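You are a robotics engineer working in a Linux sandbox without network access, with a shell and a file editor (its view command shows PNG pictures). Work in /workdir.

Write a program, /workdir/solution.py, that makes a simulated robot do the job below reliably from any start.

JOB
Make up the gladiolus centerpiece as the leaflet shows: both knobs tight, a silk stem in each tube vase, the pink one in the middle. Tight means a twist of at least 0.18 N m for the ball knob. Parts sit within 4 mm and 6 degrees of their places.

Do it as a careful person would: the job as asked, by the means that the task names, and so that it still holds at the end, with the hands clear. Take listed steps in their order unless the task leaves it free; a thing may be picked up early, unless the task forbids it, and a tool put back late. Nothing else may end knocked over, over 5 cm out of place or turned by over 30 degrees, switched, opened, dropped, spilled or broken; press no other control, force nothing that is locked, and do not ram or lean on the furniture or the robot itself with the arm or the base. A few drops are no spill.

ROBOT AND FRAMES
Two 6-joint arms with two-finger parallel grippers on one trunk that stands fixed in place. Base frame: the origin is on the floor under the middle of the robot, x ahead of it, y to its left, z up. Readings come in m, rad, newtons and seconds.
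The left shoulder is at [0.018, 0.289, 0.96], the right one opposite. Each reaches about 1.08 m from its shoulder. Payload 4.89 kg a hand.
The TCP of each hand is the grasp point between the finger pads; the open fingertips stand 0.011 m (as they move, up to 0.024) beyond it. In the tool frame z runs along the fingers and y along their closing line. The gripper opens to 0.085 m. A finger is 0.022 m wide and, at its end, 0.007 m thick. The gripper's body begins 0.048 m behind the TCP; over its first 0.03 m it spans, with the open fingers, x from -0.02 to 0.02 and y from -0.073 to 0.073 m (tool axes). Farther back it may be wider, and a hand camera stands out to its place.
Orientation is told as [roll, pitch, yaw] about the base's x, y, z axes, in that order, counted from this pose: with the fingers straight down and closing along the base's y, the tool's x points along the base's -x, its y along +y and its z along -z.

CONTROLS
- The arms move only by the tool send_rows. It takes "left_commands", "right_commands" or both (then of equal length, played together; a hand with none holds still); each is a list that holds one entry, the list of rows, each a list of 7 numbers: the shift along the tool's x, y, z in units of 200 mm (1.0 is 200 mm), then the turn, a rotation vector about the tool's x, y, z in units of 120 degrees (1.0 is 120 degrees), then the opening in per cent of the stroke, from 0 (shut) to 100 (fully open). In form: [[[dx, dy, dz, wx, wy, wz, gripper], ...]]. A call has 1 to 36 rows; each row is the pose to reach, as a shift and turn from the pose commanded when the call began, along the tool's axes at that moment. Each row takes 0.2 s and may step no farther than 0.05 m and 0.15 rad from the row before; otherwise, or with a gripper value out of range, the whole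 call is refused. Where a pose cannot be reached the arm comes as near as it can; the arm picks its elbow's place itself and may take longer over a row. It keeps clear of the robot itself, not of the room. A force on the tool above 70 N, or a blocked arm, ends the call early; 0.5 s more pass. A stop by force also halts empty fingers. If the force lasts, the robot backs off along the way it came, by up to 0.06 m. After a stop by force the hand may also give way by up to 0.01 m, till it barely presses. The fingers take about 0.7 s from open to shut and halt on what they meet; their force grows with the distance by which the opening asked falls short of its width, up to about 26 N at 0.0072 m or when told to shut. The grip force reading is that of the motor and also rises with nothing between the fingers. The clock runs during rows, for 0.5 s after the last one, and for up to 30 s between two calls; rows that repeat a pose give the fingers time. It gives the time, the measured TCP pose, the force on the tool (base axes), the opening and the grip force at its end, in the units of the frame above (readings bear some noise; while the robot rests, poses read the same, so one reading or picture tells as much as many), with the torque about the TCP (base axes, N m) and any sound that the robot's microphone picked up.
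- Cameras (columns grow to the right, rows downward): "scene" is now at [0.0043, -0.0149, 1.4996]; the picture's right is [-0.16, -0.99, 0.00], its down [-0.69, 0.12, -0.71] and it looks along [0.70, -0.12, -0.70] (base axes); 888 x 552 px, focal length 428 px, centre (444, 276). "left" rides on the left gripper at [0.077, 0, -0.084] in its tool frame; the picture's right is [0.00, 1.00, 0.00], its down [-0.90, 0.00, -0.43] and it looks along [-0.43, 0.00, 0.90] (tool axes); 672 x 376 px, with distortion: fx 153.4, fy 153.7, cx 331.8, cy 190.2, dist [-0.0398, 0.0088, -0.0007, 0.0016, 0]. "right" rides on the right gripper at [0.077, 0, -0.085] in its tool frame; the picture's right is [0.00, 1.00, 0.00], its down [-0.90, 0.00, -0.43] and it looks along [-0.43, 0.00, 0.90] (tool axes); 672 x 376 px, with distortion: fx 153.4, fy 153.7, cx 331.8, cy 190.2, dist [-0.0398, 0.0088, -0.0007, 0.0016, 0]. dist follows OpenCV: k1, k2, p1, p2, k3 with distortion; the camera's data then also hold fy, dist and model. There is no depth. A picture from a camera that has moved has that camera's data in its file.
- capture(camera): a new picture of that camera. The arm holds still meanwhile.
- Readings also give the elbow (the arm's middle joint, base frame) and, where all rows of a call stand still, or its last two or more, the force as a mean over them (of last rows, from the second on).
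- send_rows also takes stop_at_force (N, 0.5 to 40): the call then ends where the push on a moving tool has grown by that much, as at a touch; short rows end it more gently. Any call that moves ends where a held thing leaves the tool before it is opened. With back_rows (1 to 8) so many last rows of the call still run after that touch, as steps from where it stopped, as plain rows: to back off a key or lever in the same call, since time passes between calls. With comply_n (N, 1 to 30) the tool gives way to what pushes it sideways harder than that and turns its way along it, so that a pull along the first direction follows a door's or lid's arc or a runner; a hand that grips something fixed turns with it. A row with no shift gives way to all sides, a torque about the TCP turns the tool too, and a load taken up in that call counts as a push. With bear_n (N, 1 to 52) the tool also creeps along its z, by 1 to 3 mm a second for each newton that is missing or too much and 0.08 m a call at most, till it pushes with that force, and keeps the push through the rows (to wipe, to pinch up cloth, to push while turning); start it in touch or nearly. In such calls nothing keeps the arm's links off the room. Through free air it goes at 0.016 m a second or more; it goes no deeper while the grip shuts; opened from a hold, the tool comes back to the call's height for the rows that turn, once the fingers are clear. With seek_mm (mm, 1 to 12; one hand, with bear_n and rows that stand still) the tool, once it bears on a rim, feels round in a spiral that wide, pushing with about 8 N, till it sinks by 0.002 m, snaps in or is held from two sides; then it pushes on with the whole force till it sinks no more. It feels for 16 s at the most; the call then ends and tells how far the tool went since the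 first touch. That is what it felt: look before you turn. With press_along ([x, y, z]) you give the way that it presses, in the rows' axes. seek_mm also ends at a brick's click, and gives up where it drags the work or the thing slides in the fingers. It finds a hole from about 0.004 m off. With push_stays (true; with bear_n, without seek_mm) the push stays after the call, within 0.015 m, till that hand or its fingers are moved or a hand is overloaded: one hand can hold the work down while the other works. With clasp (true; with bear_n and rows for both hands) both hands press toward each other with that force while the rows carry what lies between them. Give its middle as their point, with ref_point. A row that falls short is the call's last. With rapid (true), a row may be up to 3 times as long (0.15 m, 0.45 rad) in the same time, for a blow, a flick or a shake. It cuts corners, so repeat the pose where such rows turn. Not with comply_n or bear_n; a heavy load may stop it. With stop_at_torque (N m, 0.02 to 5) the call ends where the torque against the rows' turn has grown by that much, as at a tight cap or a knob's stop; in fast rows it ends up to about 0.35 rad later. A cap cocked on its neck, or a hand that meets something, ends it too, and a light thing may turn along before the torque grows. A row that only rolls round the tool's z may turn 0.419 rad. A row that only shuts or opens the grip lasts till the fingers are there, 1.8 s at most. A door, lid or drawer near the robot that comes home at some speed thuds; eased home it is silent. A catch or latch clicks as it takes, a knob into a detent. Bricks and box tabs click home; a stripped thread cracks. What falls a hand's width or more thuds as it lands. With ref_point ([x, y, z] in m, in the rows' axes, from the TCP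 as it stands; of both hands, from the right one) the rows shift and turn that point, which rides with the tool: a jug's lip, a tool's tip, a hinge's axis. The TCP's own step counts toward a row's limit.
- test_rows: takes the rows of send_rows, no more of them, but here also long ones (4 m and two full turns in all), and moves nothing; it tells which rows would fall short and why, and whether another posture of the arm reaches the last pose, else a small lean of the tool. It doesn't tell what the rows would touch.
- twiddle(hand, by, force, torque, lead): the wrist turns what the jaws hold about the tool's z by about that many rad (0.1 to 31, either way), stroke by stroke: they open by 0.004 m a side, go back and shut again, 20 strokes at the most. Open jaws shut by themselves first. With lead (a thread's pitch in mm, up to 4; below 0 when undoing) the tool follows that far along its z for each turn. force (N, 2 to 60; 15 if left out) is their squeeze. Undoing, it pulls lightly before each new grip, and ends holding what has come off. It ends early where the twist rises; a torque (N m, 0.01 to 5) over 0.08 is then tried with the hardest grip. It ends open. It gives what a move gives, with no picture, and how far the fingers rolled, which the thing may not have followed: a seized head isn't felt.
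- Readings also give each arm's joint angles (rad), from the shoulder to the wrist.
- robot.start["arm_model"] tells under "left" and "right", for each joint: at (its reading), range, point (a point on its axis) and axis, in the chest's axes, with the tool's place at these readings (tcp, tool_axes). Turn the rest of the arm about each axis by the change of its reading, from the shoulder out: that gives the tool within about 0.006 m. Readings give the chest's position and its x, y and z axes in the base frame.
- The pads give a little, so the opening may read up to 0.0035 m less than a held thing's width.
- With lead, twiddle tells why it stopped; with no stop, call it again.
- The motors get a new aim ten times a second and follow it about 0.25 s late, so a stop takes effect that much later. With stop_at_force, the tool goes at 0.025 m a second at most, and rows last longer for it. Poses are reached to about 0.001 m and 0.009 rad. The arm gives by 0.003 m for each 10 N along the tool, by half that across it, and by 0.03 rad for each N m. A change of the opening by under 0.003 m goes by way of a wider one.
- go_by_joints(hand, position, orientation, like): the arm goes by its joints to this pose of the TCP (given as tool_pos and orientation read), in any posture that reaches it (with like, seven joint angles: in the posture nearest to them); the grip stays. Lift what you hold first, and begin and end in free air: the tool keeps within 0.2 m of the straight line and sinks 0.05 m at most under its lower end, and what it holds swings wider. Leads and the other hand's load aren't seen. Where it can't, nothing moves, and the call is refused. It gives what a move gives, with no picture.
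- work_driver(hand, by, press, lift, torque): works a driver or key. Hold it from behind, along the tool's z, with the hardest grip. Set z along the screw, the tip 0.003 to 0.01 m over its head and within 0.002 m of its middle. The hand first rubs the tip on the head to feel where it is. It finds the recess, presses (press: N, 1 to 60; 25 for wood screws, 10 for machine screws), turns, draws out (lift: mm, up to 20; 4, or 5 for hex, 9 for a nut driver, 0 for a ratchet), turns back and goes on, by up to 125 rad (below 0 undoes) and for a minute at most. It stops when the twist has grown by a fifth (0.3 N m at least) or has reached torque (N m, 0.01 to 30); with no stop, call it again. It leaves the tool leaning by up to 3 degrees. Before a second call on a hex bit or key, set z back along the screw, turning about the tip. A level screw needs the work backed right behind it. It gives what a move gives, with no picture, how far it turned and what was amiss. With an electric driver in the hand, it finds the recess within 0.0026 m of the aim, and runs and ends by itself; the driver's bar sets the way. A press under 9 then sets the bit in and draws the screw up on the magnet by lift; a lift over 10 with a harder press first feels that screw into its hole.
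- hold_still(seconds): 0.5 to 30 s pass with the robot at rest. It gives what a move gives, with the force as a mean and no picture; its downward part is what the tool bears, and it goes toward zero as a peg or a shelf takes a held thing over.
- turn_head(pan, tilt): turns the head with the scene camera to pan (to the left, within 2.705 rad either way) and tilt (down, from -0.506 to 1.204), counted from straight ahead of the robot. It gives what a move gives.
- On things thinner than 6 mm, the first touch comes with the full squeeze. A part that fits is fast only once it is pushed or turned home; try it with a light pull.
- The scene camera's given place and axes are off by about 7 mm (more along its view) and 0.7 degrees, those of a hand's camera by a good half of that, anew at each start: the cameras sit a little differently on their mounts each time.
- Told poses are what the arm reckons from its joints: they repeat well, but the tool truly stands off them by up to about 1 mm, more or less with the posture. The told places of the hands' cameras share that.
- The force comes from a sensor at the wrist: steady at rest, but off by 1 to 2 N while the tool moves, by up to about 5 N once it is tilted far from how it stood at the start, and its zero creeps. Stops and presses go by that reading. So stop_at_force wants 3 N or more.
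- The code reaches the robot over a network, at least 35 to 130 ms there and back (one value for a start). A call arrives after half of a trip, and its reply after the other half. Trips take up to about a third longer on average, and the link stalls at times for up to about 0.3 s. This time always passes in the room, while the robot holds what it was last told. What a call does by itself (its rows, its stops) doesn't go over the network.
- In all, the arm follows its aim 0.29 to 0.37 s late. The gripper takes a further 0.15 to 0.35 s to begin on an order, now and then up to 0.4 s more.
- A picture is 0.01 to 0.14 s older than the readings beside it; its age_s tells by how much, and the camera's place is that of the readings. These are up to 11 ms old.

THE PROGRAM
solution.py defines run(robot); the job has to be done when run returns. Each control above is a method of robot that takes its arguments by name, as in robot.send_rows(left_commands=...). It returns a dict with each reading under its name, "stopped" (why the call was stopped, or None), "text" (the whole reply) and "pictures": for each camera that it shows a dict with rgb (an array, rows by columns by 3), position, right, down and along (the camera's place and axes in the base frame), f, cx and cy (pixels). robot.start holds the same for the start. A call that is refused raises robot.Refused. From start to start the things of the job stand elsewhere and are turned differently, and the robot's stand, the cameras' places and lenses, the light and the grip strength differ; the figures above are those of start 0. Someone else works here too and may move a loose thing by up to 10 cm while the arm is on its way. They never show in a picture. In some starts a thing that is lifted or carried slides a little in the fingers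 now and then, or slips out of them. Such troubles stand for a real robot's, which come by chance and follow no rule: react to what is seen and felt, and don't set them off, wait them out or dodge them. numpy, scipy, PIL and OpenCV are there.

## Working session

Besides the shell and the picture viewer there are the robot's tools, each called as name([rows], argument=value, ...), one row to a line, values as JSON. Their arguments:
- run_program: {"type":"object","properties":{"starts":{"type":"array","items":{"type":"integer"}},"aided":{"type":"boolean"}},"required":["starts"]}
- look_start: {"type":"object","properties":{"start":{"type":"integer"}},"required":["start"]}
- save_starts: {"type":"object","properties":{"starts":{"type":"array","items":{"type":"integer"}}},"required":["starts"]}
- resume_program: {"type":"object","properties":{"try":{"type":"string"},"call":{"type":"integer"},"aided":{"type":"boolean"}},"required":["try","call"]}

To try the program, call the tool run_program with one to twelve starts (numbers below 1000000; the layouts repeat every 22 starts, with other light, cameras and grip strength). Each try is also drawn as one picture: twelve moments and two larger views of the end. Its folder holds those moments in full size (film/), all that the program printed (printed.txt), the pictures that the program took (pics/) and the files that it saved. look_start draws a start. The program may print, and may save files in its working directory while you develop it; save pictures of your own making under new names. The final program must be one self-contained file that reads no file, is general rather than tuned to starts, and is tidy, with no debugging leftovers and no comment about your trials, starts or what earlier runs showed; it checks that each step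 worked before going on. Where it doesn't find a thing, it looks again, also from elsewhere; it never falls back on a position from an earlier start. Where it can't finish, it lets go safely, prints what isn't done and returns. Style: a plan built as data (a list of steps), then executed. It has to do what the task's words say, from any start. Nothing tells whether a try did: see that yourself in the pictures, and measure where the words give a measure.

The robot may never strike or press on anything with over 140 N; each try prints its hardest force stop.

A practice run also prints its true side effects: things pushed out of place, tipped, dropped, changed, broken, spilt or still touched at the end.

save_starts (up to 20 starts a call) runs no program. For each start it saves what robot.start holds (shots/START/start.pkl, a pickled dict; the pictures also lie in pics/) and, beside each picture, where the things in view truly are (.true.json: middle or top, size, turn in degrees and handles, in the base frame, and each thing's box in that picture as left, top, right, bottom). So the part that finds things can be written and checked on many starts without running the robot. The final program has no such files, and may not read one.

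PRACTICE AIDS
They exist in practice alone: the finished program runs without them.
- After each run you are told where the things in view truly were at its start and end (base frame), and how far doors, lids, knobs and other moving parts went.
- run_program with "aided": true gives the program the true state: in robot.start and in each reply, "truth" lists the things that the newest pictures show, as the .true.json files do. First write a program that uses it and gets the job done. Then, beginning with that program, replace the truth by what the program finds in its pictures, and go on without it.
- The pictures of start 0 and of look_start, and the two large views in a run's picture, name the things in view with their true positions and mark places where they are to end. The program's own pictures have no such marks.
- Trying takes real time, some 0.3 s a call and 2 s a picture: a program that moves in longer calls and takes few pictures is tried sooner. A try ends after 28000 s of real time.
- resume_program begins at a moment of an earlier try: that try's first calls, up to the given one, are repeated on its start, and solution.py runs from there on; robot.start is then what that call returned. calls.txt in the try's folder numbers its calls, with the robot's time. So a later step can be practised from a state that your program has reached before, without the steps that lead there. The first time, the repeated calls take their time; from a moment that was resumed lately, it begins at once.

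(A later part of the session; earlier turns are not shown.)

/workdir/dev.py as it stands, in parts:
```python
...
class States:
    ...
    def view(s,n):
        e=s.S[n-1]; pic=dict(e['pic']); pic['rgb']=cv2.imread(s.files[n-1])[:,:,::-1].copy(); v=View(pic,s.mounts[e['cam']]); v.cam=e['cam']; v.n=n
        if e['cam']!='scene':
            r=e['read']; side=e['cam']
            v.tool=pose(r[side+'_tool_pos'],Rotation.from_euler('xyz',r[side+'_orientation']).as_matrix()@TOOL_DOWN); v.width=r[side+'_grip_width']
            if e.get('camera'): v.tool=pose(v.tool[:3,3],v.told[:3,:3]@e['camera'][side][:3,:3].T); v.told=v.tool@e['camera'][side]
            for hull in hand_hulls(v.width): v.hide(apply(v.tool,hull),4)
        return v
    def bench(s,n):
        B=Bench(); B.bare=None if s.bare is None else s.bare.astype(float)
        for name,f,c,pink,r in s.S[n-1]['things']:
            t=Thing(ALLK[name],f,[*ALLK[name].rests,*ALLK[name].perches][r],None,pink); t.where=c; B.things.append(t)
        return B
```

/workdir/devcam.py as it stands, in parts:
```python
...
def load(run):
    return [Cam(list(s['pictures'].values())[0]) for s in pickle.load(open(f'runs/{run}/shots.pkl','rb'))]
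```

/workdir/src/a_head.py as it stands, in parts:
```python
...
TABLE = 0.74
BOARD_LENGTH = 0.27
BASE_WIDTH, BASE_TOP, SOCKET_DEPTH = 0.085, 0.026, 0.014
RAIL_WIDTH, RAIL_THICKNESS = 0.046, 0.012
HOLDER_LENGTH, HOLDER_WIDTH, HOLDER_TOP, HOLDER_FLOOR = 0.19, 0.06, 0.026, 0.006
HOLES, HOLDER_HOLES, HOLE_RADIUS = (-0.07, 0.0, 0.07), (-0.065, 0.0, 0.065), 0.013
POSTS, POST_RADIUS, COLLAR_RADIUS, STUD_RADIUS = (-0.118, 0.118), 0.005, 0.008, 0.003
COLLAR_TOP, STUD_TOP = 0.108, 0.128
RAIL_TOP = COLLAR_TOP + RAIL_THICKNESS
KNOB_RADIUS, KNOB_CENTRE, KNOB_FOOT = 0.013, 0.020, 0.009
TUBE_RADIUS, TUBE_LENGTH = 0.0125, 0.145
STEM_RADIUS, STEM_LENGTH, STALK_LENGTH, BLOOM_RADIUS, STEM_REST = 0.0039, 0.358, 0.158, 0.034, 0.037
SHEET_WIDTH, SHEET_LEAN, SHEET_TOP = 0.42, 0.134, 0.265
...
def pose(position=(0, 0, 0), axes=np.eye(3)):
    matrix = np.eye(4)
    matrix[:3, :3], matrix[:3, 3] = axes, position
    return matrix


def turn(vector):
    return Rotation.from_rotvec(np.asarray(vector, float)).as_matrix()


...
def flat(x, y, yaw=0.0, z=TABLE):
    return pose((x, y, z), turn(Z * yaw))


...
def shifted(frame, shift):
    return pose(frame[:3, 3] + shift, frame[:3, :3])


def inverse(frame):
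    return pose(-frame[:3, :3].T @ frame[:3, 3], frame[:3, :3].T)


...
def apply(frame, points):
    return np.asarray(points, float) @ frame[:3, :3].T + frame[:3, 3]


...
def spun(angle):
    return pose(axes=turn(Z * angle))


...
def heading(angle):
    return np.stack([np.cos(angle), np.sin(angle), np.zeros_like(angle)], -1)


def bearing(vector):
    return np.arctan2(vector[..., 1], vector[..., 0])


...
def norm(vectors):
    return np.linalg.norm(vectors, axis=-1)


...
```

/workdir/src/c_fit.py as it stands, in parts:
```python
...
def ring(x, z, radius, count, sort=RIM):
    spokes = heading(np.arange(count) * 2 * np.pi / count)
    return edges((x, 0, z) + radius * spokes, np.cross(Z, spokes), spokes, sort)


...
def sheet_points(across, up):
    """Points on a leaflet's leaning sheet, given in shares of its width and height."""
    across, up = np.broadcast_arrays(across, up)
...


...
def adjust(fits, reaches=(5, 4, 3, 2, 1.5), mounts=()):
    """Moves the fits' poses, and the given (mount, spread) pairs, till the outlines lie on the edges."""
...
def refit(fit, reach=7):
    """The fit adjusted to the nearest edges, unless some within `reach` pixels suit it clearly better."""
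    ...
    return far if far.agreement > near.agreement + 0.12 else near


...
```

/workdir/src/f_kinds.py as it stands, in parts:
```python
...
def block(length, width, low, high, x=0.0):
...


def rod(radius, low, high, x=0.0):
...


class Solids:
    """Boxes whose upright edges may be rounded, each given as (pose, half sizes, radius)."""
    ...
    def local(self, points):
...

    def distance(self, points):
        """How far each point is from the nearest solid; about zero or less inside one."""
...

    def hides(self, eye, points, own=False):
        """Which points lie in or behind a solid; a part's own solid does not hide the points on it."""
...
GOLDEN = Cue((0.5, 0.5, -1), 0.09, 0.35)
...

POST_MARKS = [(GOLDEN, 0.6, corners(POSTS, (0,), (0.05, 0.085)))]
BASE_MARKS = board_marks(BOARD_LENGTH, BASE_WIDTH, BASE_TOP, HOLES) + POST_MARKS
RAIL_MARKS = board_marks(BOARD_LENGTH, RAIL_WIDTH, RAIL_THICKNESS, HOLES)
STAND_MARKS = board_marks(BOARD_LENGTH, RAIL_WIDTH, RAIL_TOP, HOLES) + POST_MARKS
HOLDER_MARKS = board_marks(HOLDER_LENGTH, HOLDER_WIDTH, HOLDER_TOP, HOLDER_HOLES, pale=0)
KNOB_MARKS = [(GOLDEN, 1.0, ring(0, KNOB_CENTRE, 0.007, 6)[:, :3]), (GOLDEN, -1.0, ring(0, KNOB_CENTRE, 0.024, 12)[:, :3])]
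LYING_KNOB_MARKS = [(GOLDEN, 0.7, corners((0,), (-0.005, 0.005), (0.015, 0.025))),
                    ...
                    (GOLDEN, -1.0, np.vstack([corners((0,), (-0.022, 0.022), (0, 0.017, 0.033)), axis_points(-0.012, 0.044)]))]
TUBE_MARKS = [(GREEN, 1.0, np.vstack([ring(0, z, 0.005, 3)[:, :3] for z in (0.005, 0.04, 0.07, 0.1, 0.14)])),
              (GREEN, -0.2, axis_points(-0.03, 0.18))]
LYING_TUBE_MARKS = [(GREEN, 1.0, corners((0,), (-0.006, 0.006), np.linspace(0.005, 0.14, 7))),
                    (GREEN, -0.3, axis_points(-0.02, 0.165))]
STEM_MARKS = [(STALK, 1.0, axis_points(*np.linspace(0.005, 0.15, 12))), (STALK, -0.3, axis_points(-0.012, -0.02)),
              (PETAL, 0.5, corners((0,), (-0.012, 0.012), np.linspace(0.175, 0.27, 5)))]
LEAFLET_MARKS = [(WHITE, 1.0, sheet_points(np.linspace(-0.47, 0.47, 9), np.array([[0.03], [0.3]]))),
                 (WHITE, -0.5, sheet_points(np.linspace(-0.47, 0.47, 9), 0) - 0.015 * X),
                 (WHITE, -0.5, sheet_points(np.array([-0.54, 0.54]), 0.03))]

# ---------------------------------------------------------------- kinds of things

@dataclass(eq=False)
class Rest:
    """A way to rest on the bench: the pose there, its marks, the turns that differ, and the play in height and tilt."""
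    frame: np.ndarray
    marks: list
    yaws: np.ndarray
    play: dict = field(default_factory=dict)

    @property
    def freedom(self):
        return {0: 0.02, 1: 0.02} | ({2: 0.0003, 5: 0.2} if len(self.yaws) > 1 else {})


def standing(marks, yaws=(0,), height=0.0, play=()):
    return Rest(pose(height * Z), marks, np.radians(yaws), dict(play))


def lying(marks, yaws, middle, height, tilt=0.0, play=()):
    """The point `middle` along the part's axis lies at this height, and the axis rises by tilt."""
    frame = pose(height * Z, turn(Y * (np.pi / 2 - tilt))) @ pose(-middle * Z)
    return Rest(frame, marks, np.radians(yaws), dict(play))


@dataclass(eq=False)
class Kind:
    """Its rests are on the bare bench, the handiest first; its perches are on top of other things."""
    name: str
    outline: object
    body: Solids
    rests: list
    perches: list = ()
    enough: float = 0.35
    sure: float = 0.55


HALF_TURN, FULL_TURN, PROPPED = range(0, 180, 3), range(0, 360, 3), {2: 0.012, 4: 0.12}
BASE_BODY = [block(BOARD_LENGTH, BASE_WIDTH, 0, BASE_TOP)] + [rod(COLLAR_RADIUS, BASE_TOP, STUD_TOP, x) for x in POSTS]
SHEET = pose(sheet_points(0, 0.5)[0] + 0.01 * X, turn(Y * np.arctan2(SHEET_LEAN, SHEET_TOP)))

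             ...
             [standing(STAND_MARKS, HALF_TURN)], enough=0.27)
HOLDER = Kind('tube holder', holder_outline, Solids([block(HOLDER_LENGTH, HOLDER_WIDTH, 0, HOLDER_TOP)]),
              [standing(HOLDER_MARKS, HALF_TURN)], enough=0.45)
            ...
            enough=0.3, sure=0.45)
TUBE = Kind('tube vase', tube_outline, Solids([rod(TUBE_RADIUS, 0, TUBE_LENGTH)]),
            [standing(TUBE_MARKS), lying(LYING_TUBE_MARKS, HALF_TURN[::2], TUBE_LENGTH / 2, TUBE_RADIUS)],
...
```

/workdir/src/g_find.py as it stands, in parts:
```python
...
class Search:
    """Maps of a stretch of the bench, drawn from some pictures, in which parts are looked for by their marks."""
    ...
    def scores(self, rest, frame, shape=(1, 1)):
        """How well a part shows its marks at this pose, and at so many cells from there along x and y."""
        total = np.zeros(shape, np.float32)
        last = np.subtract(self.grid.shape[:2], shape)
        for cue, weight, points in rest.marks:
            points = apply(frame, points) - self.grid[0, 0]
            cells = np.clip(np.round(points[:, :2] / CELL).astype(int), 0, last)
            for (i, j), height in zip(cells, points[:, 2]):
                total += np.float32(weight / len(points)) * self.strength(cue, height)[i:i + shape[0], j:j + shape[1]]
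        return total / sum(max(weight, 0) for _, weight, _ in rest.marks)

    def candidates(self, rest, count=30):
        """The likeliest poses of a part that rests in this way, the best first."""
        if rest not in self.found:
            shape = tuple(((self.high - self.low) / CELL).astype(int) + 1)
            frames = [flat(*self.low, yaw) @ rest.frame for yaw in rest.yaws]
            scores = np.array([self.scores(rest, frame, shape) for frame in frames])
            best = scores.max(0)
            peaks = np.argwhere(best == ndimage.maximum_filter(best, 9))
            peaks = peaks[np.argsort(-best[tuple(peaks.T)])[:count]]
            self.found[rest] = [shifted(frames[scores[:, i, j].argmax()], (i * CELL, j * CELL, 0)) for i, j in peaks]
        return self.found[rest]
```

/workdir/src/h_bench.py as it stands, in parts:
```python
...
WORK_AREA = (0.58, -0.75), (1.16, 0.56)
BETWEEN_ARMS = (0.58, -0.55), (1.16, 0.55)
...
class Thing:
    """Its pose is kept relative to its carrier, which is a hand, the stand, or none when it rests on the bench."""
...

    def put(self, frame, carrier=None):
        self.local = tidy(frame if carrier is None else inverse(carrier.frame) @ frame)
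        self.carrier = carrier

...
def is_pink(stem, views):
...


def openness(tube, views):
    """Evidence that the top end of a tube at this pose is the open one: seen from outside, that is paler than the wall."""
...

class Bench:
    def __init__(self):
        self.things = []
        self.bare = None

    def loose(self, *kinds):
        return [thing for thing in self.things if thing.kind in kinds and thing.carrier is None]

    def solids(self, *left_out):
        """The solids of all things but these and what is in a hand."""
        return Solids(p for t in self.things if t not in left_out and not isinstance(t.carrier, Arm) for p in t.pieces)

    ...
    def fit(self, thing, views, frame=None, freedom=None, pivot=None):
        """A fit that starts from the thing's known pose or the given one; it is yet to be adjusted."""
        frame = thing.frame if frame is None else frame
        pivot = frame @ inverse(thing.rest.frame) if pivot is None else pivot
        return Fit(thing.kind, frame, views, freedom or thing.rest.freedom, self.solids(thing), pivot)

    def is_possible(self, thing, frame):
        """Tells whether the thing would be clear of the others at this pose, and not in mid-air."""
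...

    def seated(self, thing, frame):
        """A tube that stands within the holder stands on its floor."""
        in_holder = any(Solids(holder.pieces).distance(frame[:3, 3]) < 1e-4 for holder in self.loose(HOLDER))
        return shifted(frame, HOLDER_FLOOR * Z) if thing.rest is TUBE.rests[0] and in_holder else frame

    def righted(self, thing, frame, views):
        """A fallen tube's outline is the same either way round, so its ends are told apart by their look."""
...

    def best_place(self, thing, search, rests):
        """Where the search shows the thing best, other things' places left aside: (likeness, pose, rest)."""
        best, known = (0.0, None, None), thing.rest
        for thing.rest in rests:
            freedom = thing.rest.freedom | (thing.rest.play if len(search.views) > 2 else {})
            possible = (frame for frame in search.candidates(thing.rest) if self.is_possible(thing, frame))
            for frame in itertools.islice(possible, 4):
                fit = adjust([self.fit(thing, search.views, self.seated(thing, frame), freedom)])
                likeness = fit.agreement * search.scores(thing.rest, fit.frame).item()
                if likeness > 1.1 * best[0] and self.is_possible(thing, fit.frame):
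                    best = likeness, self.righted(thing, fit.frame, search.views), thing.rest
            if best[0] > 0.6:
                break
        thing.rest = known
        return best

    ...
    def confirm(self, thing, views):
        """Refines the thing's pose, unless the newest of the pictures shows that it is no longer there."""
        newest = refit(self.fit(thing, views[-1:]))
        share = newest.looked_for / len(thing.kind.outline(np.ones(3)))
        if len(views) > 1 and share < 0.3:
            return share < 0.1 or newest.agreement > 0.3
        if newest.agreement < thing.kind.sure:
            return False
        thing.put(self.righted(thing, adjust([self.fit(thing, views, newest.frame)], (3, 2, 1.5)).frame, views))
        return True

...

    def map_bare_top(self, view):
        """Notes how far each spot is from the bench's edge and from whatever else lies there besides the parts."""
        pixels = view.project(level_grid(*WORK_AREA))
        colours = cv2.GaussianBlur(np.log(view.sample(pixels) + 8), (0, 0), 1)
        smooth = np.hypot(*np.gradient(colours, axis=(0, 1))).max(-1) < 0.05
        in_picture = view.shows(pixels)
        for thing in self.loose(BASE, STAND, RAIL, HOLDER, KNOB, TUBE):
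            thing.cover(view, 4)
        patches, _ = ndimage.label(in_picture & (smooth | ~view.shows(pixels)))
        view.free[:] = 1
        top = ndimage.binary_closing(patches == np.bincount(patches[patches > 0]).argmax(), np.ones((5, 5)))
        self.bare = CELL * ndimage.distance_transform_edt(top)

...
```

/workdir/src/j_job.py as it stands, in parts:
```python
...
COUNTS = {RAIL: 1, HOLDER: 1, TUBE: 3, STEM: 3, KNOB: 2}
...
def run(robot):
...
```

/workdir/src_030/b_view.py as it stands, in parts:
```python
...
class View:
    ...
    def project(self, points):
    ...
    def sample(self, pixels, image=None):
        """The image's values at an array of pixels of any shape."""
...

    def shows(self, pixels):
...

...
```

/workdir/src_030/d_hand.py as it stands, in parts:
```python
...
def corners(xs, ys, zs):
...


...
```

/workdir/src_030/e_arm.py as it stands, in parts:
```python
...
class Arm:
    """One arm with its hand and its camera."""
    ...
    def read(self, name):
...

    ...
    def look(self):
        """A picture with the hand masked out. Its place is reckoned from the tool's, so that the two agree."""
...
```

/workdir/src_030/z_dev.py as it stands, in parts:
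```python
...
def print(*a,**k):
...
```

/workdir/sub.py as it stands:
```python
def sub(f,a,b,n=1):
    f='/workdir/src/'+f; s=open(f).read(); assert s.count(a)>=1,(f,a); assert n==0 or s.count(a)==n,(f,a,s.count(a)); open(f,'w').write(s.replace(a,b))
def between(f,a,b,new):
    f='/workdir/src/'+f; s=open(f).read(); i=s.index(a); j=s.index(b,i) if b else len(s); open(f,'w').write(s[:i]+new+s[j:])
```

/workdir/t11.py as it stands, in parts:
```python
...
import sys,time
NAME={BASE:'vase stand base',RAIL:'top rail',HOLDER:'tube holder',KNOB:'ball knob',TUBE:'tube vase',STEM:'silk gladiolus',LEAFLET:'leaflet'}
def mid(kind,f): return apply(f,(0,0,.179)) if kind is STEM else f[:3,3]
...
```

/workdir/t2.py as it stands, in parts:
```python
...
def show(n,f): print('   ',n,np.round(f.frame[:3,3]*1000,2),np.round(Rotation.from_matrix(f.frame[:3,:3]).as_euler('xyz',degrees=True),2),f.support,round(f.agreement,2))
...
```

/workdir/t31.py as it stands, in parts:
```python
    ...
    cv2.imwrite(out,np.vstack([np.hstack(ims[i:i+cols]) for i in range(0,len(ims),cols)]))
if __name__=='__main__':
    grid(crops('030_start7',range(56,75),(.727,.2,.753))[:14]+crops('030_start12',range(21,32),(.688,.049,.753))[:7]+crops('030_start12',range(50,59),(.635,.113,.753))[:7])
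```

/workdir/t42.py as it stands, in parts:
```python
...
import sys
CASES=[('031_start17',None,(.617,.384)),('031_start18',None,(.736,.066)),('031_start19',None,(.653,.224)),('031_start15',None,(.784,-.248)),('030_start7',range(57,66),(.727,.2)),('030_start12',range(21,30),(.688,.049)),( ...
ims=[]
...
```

```bash
cd /workdir
python3 - <<'E'
exec(open('sub.py').read())
between('f_kinds.py',"KNOB_MARKS = [","TUBE_MARKS = [","""KNOB_MARKS = ball_marks(KNOB_CENTRE)
""")
sub('f_kinds.py',"""POST_MARKS = [""","""def ball_marks(height):
    return [(GOLDEN, 1.0, ring(0, height, 0.007, 6)[:, :3]), (GOLDEN, -1.0, ring(0, height, 0.024, 12)[:, :3])]


POST_MARKS = [""")
between('f_kinds.py',"# ---------------------------------------------------------------- kinds of things",None,'''# ---------------------------------------------------------------- kinds of things

@dataclass(eq=False)
class Rest:
    """A way to rest on the bench, told from a level frame at `height` above it.

    The part may have any of the `poses` in that frame and shows `marks` there. `freedom` is how far it may be off from a
    first guess; `play` is what more it may be off by, which takes several pictures to tell.
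    """
    height: float
    poses: np.ndarray
    marks: list
    yaws: np.ndarray
    freedom: dict
    play: dict

    def at(self, x, y, yaw=0.0):
        return flat(x, y, yaw, TABLE + self.height)

    def under(self, frame):
        """The level frame that goes with this pose of the part."""
        x, y, z = (frame @ inverse(self.poses[0]))[:3, 3]
        return flat(x, y, bearing(frame[:3, 1]) - np.pi / 2, z)


def standing(marks, yaws=(0,), height=0.0, play=()):
    freedom = {0: 0.02, 1: 0.02} | ({2: 0.0003, 5: 0.2} if len(yaws) > 1 else {})
    return Rest(height, pose()[None], marks, np.radians(yaws), freedom, dict(play))


def sloping(middle, tilt):
    """The pose that puts the point `middle` up a part's axis at the origin, with the axis rising by tilt along x."""
    return pose(axes=turn(Y * (np.pi / 2 - tilt))) @ pose(-middle * Z)


def lying(marks, yaws, middle, height, tilt=0.0, play=()):
    frame = sloping(middle, tilt)
    rest = standing([(cue, weight, apply(frame, points)) for cue, weight, points in marks], yaws, height, play)
    return replace(rest, poses=frame[None])


def tumbled(ground):
    """A knob that has fallen over rests on its ball, with its foot on the ground or in the air."""
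    poses = [spun(yaw) @ sloping(KNOB_CENTRE, tilt) for tilt in (0.2, -0.5, -1.1) for yaw in np.radians(range(0, 360, 30))]
    rest = standing(ball_marks(0), FULL_TURN[::2], ground + KNOB_RADIUS)
    return replace(rest, poses=np.array(poses), freedom=rest.freedom | {4: 0.2, 5: 0.5})


@dataclass(eq=False)
class Kind:
    """Its rests are the usual ones, the likeliest first; its perches are where it may come to lie on other things."""
    name: str
    outline: object
    body: Solids
    rests: list
    perches: list = ()
    enough: float = 0.35
    sure: float = 0.55


HALF_TURN, FULL_TURN, PROPPED = range(0, 180, 3), range(0, 360, 3), {2: 0.012, 4: 0.12}
BASE_BODY = [block(BOARD_LENGTH, BASE_WIDTH, 0, BASE_TOP)] + [rod(COLLAR_RADIUS, BASE_TOP, STUD_TOP, x) for x in POSTS]
SHEET = pose(sheet_points(0, 0.5)[0] + 0.01 * X, turn(Y * np.arctan2(SHEET_LEAN, SHEET_TOP)))

BASE = Kind('base', base_outline, Solids(BASE_BODY), [standing(BASE_MARKS, HALF_TURN)])
STAND = Kind('stand', stand_outline, Solids(BASE_BODY + [block(BOARD_LENGTH, RAIL_WIDTH, COLLAR_TOP, RAIL_TOP)]),
             [standing(STAND_MARKS, HALF_TURN)], enough=0.27)
HOLDER = Kind('tube holder', holder_outline, Solids([block(HOLDER_LENGTH, HOLDER_WIDTH, 0, HOLDER_TOP)]),
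              [standing(HOLDER_MARKS, HALF_TURN)], enough=0.45)
RAIL = Kind('rail', rail_outline, Solids([block(BOARD_LENGTH, RAIL_WIDTH, 0, RAIL_THICKNESS)]),
            [standing(RAIL_MARKS, HALF_TURN)],
            [standing(RAIL_MARKS, HALF_TURN, height, PROPPED | {3: 0.3}) for height in (0.012, BASE_TOP)])
KNOB = Kind('knob', knob_outline, Solids([rod(KNOB_RADIUS, 0, KNOB_CENTRE + KNOB_RADIUS)]),
            [standing(KNOB_MARKS), tumbled(0)],
            [rest for top in (BASE_TOP, RAIL_TOP) for rest in (standing(KNOB_MARKS, height=top), tumbled(top))],
            enough=0.3, sure=0.5)
TUBE = Kind('tube vase', tube_outline, Solids([rod(TUBE_RADIUS, 0, TUBE_LENGTH)]),
            [standing(TUBE_MARKS), lying(LYING_TUBE_MARKS, FULL_TURN[::2], TUBE_LENGTH / 2, TUBE_RADIUS)],
            [lying(LYING_TUBE_MARKS, FULL_TURN[::2], TUBE_LENGTH / 2, height, tilt, PROPPED)
             for height, tilt in ((0.038, 0), (0.028, 0.22), (0.045, 0.5), (0.06, 0.9), (0.072, 1.25))], enough=0.3)
STEM = Kind('stem', stem_outline, Solids([rod(STEM_RADIUS, 0, STEM_LENGTH), rod(BLOOM_RADIUS, STALK_LENGTH, 0.295)]),
            [lying(STEM_MARKS, FULL_TURN, STALK_LENGTH, STEM_REST),
             lying(STEM_MARKS, FULL_TURN, STALK_LENGTH, 0.026, 0.14, {2: 0.004, 4: 0.03})],
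            [lying(STEM_MARKS, FULL_TURN, STALK_LENGTH, height, tilt, PROPPED)
             for height in np.arange(0.03, 0.16, 0.025) for tilt in np.arange(-0.6, 0.9, 0.2)
             if min(height - 0.158 * np.sin(tilt), height + 0.2 * np.sin(tilt)) > -0.01])
LEAFLET = Kind('leaflet', leaflet_outline,
               Solids([(SHEET, (0.012, SHEET_WIDTH / 2, 0.15), 0.0), block(0.17, SHEET_WIDTH, 0, 0.03, 0.1)]),
               [standing(LEAFLET_MARKS, range(-15, 16, 3))], enough=0.27)


''')
sub('g_find.py','''"""How well a part shows its marks at this pose, and at so many cells from there along x and y."""''','''"""How well a part's marks show about this level frame, and at so many cells from there along x and y."""''')
sub('g_find.py','''"""The likeliest poses of a part that rests in this way, the best first."""''','''"""The likeliest level frames of a part that rests in this way, the best first."""''')
sub('g_find.py',"frames = [flat(*self.low, yaw) @ rest.frame for yaw in rest.yaws]","frames = [rest.at(*self.low, yaw) for yaw in rest.yaws]")

sub('h_bench.py','''    def put(self, frame, carrier=None):''','''    def has_left(self, frame):
        """Tells whether the thing is more than a finger's thickness away from that pose."""
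        box = np.vstack([apply(piece, corners(*np.outer(half, (-1, 1)))) for piece, half, _ in self.kind.body.pieces])
        return norm(apply(self.frame, box) - apply(frame, box)).max() > 0.007

    def put(self, frame, carrier=None):''')
sub('h_bench.py','''class Bench:
''','''def stalk_contrast(stem, view, solids):
    """How much darker than its sides the darkest line through a vase is, or None if too little of the vase shows."""
    shares = np.linspace(0.1, 1, 24)[:, None]
    axis = apply(stem, shares * 0.15 * Z)
    shown = view.shows(view.project(axis)) & ~solids.hides(view.eye, axis)
    if shown.sum() < 12:
        return None
    across, leans = heading(bearing(view.eye - axis[0]) + np.pi / 2), np.linspace(-0.009, 0.009, 13)
    lines = np.array([axis + (low + (high - low) * shares) * across for low in leans for high in leans])[:, shown]
    left, middle, right = (np.log(view.sample(view.project(lines + s * across))[..., 2] + 8) for s in (-0.0062, 0, 0.0062))
    return np.median(np.minimum(left, right) - middle, 1).max()


class Bench:
''')
sub('h_bench.py',"pivot = frame @ inverse(thing.rest.frame) if pivot is None else pivot","pivot = thing.rest.under(frame) if pivot is None else pivot")
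between('h_bench.py',"    def best_place(","    def map_bare_top(",'''    def best_place(self, thing, search, rests, to_beat):
        """Where the search shows the thing best, other things' places left aside: (likeness, pose, rest)."""
        best, trial = (0.0, None, None), replace(thing)
        for trial.rest in rests:
            rest = trial.rest
            freedom = rest.freedom | (rest.play if len(search.views) > 2 else {})
            spots = (spot for spot in search.candidates(rest) if search.scores(rest, spot) + 0.1 > to_beat)
            guesses = ([frame for frame in spot @ rest.poses if self.is_possible(thing, frame)] for spot in spots)
            for frames in itertools.islice(filter(None, guesses), 4):
                fits = [adjust([self.fit(thing, search.views, self.seated(trial, f), freedom, rest.under(f))]) for f in frames]
                fit = max(fits, key=lambda fit: fit.agreement)
                likeness = fit.agreement * search.scores(rest, rest.under(fit.frame)).item()
                if likeness > to_beat and self.is_possible(thing, fit.frame):
                    best, to_beat = (likeness, self.righted(trial, fit.frame, search.views), rest), 1.1 * likeness
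            if best[0] > 0.6:
                break
        return best

    def locate(self, thing, search, enough=None):
        """Updates the thing's pose if the search shows it anywhere. Tells whether it does."""
        kind, enough = thing.kind, enough or thing.kind.enough
        best = self.best_place(thing, search, kind.rests, enough)
        if best[0] < 0.5:
            perches = [rest for rest in kind.perches if len(search.views) > 2 or rest is thing.rest]
            best = max(best, self.best_place(thing, search, perches, max(enough, 1.25 * best[0])), key=lambda found: found[0])
        _, frame, rest = best
        if frame is None:
            return False
        is_reversed = kind in (BASE, STAND) and frame[:3, 0] @ thing.frame[:3, 0] < 0
        thing.put(frame @ spun(np.pi * is_reversed))
        thing.rest = rest
        return True

    def discover(self, kind, count, search, enough=None):
        """Adds things of this kind till so many are known or no more show."""
        while self.count(kind) < count:
            thing = Thing(kind, pose(), kind.rests[0])
            if not self.locate(thing, search, enough):
                return
            thing.pink = kind is STEM and is_pink(thing.frame, search.views)
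            self.things.append(thing)

    def confirm(self, thing, views, just_seen=False):
        """Refines the thing's pose, unless the newest of the pictures shows that it is no longer there.

        The pose of a thing that was just seen well is not changed for a picture that shows little of it.
        """
        newest = refit(self.fit(thing, views[-1:]))
        share = newest.looked_for / len(thing.kind.outline(np.ones(3)))
        if (just_seen or len(views) > 1) and share < 0.3:
            return share < 0.1 or newest.agreement > 0.3
        if newest.agreement < thing.kind.sure:
            return False
        thing.put(self.righted(thing, adjust([self.fit(thing, views, newest.frame)], (3, 2, 1.5)).frame, views))
        return True

    def shows_seated(self, part, views):
        """Tells whether the pictures show the part at its seat on the stand, or None if they show too little of the seat.

        A part that is seen to stand higher than that gets the height seen.
        """
        if part.kind is STEM:
            opaque = self.solids(*(thing for thing in self.things if thing.kind in (STEM, TUBE)))
            contrasts = [c for view in views if (c := stalk_contrast(part.frame, view, opaque)) is not None]
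            return bool(np.median(contrasts) > 0.22) if contrasts else None
        rises = (0, 0.006, 0.014) if part.kind is TUBE or len(views) > 1 else (0,)
        play = {0: 0.002, 1: 0.002, 2: 0.002}
        fits = [refit(self.fit(part, views, shifted(part.frame, rise * Z), play)) for rise in rises]
        fit = max(fits, key=lambda fit: fit.agreement + 0.1 * (fit is fits[0]))
        if fit.looked_for < 10:
            return None
        rise = (fit.frame - part.frame)[2, 3]
        if rise > 0.0035 and len(rises) > 1:
            part.local = shifted(part.local, rise * Z)
        return bool(fit.agreement > 0.33)

''')
sub('h_bench.py','''    def solids(self, *left_out):''','''    def count(self, kind):
        return sum(thing.kind is kind for thing in self.things)

    def solids(self, *left_out):''')
E
python3 - <<'E'
s=open('/workdir/src/h_bench.py').read()
a=s.index("    def seated("); b=s.index("    def best_place(")
s=s[:a]+'''    def seated(self, rest, frame):
        """A tube that stands within the holder stands on its floor."""
        in_holder = any(Solids(holder.pieces).distance(frame[:3, 3]) < 1e-4 for holder in self.loose(HOLDER))
        return shifted(frame, HOLDER_FLOOR * Z) if rest is TUBE.rests[0] and in_holder else frame

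'''+s[b:]
s=s.replace('''        best, trial = (0.0, None, None), replace(thing)
        for trial.rest in rests:
            rest = trial.rest
''','''        best = 0.0, None, None
        for rest in rests:
''').replace("self.seated(trial, f)","self.seated(rest, f)").replace("self.righted(trial, fit.frame, search.views)","righted(thing.kind, fit.frame, search.views)").replace("self.righted(thing, adjust","righted(thing.kind, adjust")
s=s.replace('''def stalk_contrast(''','''def righted(kind, frame, views):
    """A fallen tube's outline is the same either way round, so its ends are told apart by their look."""
    if kind is not TUBE or frame[2, 2] > 0.99:
        return frame
    reversed_ = frame @ pose(TUBE_LENGTH * Z, turn(X * np.pi))
    return reversed_ if openness(reversed_, views) > openness(frame, views) else frame


def stalk_contrast(''')
open('/workdir/src/h_bench.py','w').write(s)
E
cat > t36.py <<'E'
exec(open('t31.py').read().split("if __name__")[0])
import sys,time
NAME={BASE:'vase stand base',STAND:'vase stand base',RAIL:'top rail',HOLDER:'tube holder',KNOB:'ball knob',TUBE:'tube vase',STEM:'silk gladiolus',LEAFLET:'leaflet'}
CEN={BASE:.064,STAND:.064,RAIL:.006,HOLDER:.013,KNOB:.0165,TUBE:.0725,STEM:.179}
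_bp=Bench.best_place; LK=[]
def bp(s,*a): r=_bp(s,*a); LK.append(r[0]); return r
Bench.best_place=bp
def redo(run,ns,T=None):
    S=States(run); V=[S.view(n) for n in ns]; B=S.bench(ns[0]); B.things=[t for t in B.things if t.kind in(BASE,STAND,LEAFLET) or t.where=='stand']
    for t in B.things: t.rest=t.kind.rests[0]
    st=B.loose(BASE,STAND)[0]; near,wide=Search(V,*BETWEEN_ARMS),Search(V,*WORK_AREA); out=[]; t0=time.time()
    for t in B.things:
        if t.where=='stand': t.put(t.frame,st)
    LK.clear(); B.locate(st,near); out.append('%s %.2f'%(st.kind.name,max(LK)))
    if st.kind is STAND:
        for kind,seats in((KNOB,[(x,0,RAIL_TOP) for x in POSTS]),(TUBE,[(x,0,.012) for x in HOLES]),(STEM,[(x,0,.02) for x in HOLES])):
            for p in seats:
                t=Thing(kind,pose(p),kind.rests[0],st); there=[o for o in B.things if o.kind is kind and o.carrier is st and norm(o.local[:3,3]-p)<.02]
                for o in there: B.things.remove(o)
                r=B.shows_seated(t,V); B.things+=there
                if bool(r)!=bool(there) or t.local[2,3]!=p[2] and r: out.append('SEAT?%s%s%s'%(kind.name[:4],r,np.round(t.local[:3,3],3)))
                elif there: out.append('ok')
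    for kind,c in COUNTS.items():
        if kind is RAIL and st.kind is STAND: continue
        out.append('|'+kind.name[:4])
        for k in range(c-B.count(kind)):
            t=Thing(kind,pose(),kind.rests[0]); R=[*kind.rests,*kind.perches]; LK.clear()
            if not B.locate(t,wide if kind is STEM else near): out.append('none'); break
            m=apply(t.local,CEN[kind]*Z); e=min([norm(m-x['centre']) for x in T if x['name']==NAME[kind]]+[.999]) if T and kind is not HOLDER else 0
            out.append('%.2f'%max(LK)+('r%d'%R.index(t.rest) if R.index(t.rest) else '')+('(e%.0f)'%(e*1000) if e>.003 else '')
              +('[b%.0f t%.1f]'%(np.degrees(bearing(t.local[:3,2])),t.local[2,2]) if kind in(TUBE,KNOB) and t.local[2,2]<.9 else '')+('P' if kind is STEM and is_pink(t.local,V) else ''))
            B.things.append(t)
    print(run[4:],' '.join(out),'%.0fs'%(time.time()-t0),flush=True); return S,V,B
def save(name,S,B): pickle.dump((S.bare,[(t.kind.name,t.frame,[*t.kind.rests,*t.kind.perches].index(t.rest),t.pink,t.carrier is not None) for t in B.things]),open('v/drop%s.pkl'%name,'wb'))
if __name__=='__main__':
  for s in sys.argv[1:]:
    if ':' in s:
        st,n=s.split(':'); S,V,B=redo('030_start'+st,range(int(n),int(n)+9)); save(st+'_'+n,S,B)
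    else:
        n0,n1,T=pickle.load(open('runs/031_start%s/drop.pkl'%s,'rb')); S,V,B=redo('031_start'+s,range(n0+1,n1+1),T); save(s,S,B)
E
sed -i 's/\[\*ALLK\[name\].rests,\*ALLK\[name\].perches\]\[r\]/[*ALLK[name].rests,*ALLK[name].perches][r]/' dev.py
(OMP_NUM_THREADS=1 python3 t36.py 13 14 15 16 7:57 > v/o1.txt 2>&1 &) ; OMP_NUM_THREADS=1 python3 t36.py 17 18 19 21 12:21 12:50; sleep 20; cat v/o1.txt
```

```text
start17 stand 0.55 SEAT?tubeTrue[-0.07   0.     0.026] SEAT?tubeTrue[0.    0.    0.026] |tube 0.81 |tube 0.85 0.73 0.69 |stem 0.84 0.79P 0.72r9(e9) |knob 0.61 0.64r1[b-13 t-0.7] 66s
start18 base 0.67 |rail 0.84 |tube 0.83 |tube 0.74 0.81 0.78r2[b-16 t-0.0] |stem 0.75 0.74P 0.64r3(e4) |knob 0.74 0.55r1[b145 t0.2] 54s
start19 base 0.65 |rail 0.79 |tube 0.80 |tube 0.82 0.72 0.75r2[b156 t0.0] |stem 0.79(e4) 0.80P 0.63(e8) |knob 0.64 0.56r1[b-90 t0.2] 18s
start21 stand 0.46 |tube 0.82 |tube 0.80 0.75 0.65 |stem 0.77 0.78P 0.63r3(e5) |knob 0.64 0.61 35s
start12 stand 0.61 |tube 0.63 |tube 0.64 0.67 0.57 |stem 0.75P 0.79 0.76 |knob 0.57 0.44r1[b153 t0.2] 60s
start12 stand 0.64 SEAT?tubeTrue[-0.07   0.     0.026] SEAT?tubeTrue[0.    0.    0.027] SEAT?tubeTrue[0.07  0.    0.026] |tube 0.63 |tube 0.63 0.66 0.60 |stem 0.76 0.75P 0.74 |knob 0.47r1[b-61 t0.2] 0.50r1[b154 t0.2] 59s
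start13 base 0.64 |rail none |tube 0.84 |tube 0.84 0.77 0.73 |stem 0.80(e3) 0.82 0.53r2(e3)P |knob 0.62 0.65 105s
start14 stand 0.42 SEAT?tubeTrue[0.07  0.    0.028] |tube 0.81 |tube 0.72 0.69 0.66 |stem 0.71(e4) 0.75(e3) 0.73(e3)P |knob 0.60 0.61 26s
start15 base 0.67 |rail 0.61 |tube 0.74 |tube 0.55 0.52 0.46 |stem 0.59 0.65(e5) 0.53r2P |knob 0.62 0.49r3[b71 t0.2] 142s
```

```bash
cd /workdir && cat v/o1.txt | tail -2; python3 - <<'E'
exec(open('sub.py').read())
sub('h_bench.py',"if best[0] > 0.6:","if best[0] > 2 * thing.kind.enough:")
E
cat > t44.py <<'E'
exec(open('dev.py').read())
import re
def test(run,ns):
    S=States(run); V=[S.view(n) for n in ns]; B=S.bench(ns[-1]+1 if ns[-1]<len(S.S) else ns[-1]); B.things=[t for t in B.things if t.kind in(STAND,) or t.where=='stand']
    st=B.loose(STAND)[0]; st.rest=STAND.rests[0]; Q=Search(V,st.middle-.15,st.middle+.15); B.locate(st,Q); out=''
    for kind,seats in((KNOB,[(x,0,RAIL_TOP) for x in POSTS]),(TUBE,[(x,0,.012) for x in HOLES])):
        for p in seats:
            t=Thing(kind,pose(p),kind.rests[0],st); there=[o for o in B.things if o.kind is kind and norm(o.frame[:3,3]-t.frame[:3,3])<.02]
            for o in there: B.things.remove(o)
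            fs=[refit(B.fit(t,V,shifted(t.frame,r*Z),{0:.002,1:.002,2:.002})) for r in (0,.006,.014)]; B.things+=there
            f=max(fs,key=lambda f:f.agreement)
            out+=' | %s%s %s z%.0f s%.2f'%('+' if there else '-',kind.name[0],'/'.join('%.0f'%(100*f.agreement) for f in fs),1000*(f.frame-t.frame)[2,3],Q.scores(t.rest,f.frame).item())
    print(run[4:],out,flush=True)
for s in (14,16,17,21):
    n0,n1,T=pickle.load(open('runs/031_start%s/drop.pkl'%s,'rb')); test('031_start%d'%s,range(n0+1,n1+1))
test('030_start12',range(50,59)); test('030_start7',range(57,66))
S=States('030_start10'); sc=[i+1 for i,e in enumerate(S.S) if e['cam']=='scene']; print(sc)
for n in sc[1:]:
    if all(S.S[k-1]['read']['right_grip_width']<.005 or S.S[k-1]['read']['left_grip_width']<.005 for k in range(n-6,n)): test('030_start10',range(n-6,n+1))
E
python3 t44.py
```

```text
start14 stand 0.42 SEAT?tubeTrue[0.07  0.    0.028] |tube 0.81 |tube 0.72 0.69 0.66 |stem 0.71(e4) 0.75(e3) 0.73(e3)P |knob 0.60 0.61 26s
start15 base 0.67 |rail 0.61 |tube 0.74 |tube 0.55 0.52 0.46 |stem 0.59 0.65(e5) 0.53r2P |knob 0.62 0.49r3[b71 t0.2] 142s
start14  | -k 8/10/10 z6 s-0.06 | -k 16/17/13 z6 s0.14 | -t 10/8/29 z14 s0.06 | -t 14/13/31 z14 s0.03 | -t 12/11/40 z16 s0.03
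start16  | -k 17/18/15 z6 s0.01 | -k 13/18/14 z5 s-0.08 | -t 13/17/41 z15 s0.12 | -t 12/15/43 z15 s0.14 | -t 15/12/41 z15 s0.02
start17  | -k 5/11/11 z6 s-0.05 | -k 6/10/8 z5 s-0.10 | -t 13/20/36 z14 s0.05 | -t 11/15/44 z14 s0.13 | -t 10/17/21 z11 s0.05
start21  | -k 5/9/14 z13 s-0.04 | -k 22/11/23 z17 s0.22 | -t 18/14/29 z14 s0.11 | -t 9/9/31 z14 s0.02 | -t 24/19/32 z15 s0.07
start12  | -k 8/18/14 z5 s0.03 | -k 3/13/9 z7 s-0.02 | -t 11/15/35 z14 s0.03 | -t 11/12/33 z15 s0.03 | -t 19/17/37 z14 s0.12
start7  | +k 70/69/67 z1 s0.67 | -k 5/8/12 z14 s0.04 | -t 18/18/37 z14 s0.07 | -t 15/15/32 z14 s0.08 | -t 11/15/30 z15 s0.08
[9, 32, 35, 68, 71, 74, 77, 81, 84, 87, 90, 100, 106, 109, 112, 115, 125, 131, 134, 137, 166]
start10  | +k 79/82/58 z1 s0.55 | +k 76/79/73 z0 s0.71 | +t 85/80/58 z-1 s0.59 | +t 83/80/54 z-0 s0.56 | -t 18/15/11 z0 s0.04
start10  | +k 85/82/36 z0 s0.59 | +k 93/94/91 z-0 s0.62 | +t 72/51/61 z-1 s0.52 | +t 87/81/59 z-1 s0.55 | -t 17/23/37 z13 s0.10
start10  | +k 90/87/53 z0 s0.60 | +k 91/92/91 z-0 s0.69 | +t 86/81/43 z-2 s0.55 | +t 90/89/85 z-1 s0.55 | -t 23/25/27 z14 s0.15
start10  | +k 92/90/73 z0 s0.59 | +k 95/96/94 z-0 s0.69 | +t 87/84/52 z-1 s0.55 | +t 93/89/76 z-1 s0.53 | -t 23/26/26 z14 s0.15
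start10  | +k 92/91/71 z0 s0.62 | +k 95/97/92 z-0 s0.68 | +t 85/85/53 z-1 s0.55 | +t 93/89/77 z-1 s0.52 | -t 22/26/26 z14 s0.15
start10  | +k 75/76/66 z1 s0.67 | +k 74/76/19 z1 s0.66 | +t 80/53/53 z-1 s0.52 | +t 84/83/59 z-0 s0.53 | -t 13/13/10 z0 s0.08
start10  | +k 77/69/35 z1 s0.46 | +k 92/93/92 z-0 s0.68 | +t 65/42/50 z-0 s0.48 | +t 74/72/50 z-0 s0.49 | -t 19/19/31 z14 s0.12
start10  | +k 87/86/53 z1 s0.53 | +k 93/93/92 z-0 s0.71 | +t 79/63/49 z-2 s0.52 | +t 81/77/47 z-1 s0.53 | -t 24/24/23 z-0 s0.13
start10  | +k 92/93/73 z2 s0.56 | +k 95/95/91 z-1 s0.69 | +t 86/84/55 z-1 s0.56 | +t 94/91/76 z-2 s0.52 | -t 24/24/25 z14 s0.15
start10  | +k 65/66/19 z1 s0.60 | +k 58/46/22 z1 s0.66 | +t 76/80/59 z1 s0.57 | +t 78/81/66 z1 s0.56 | +t 76/77/65 z1 s0.57
```

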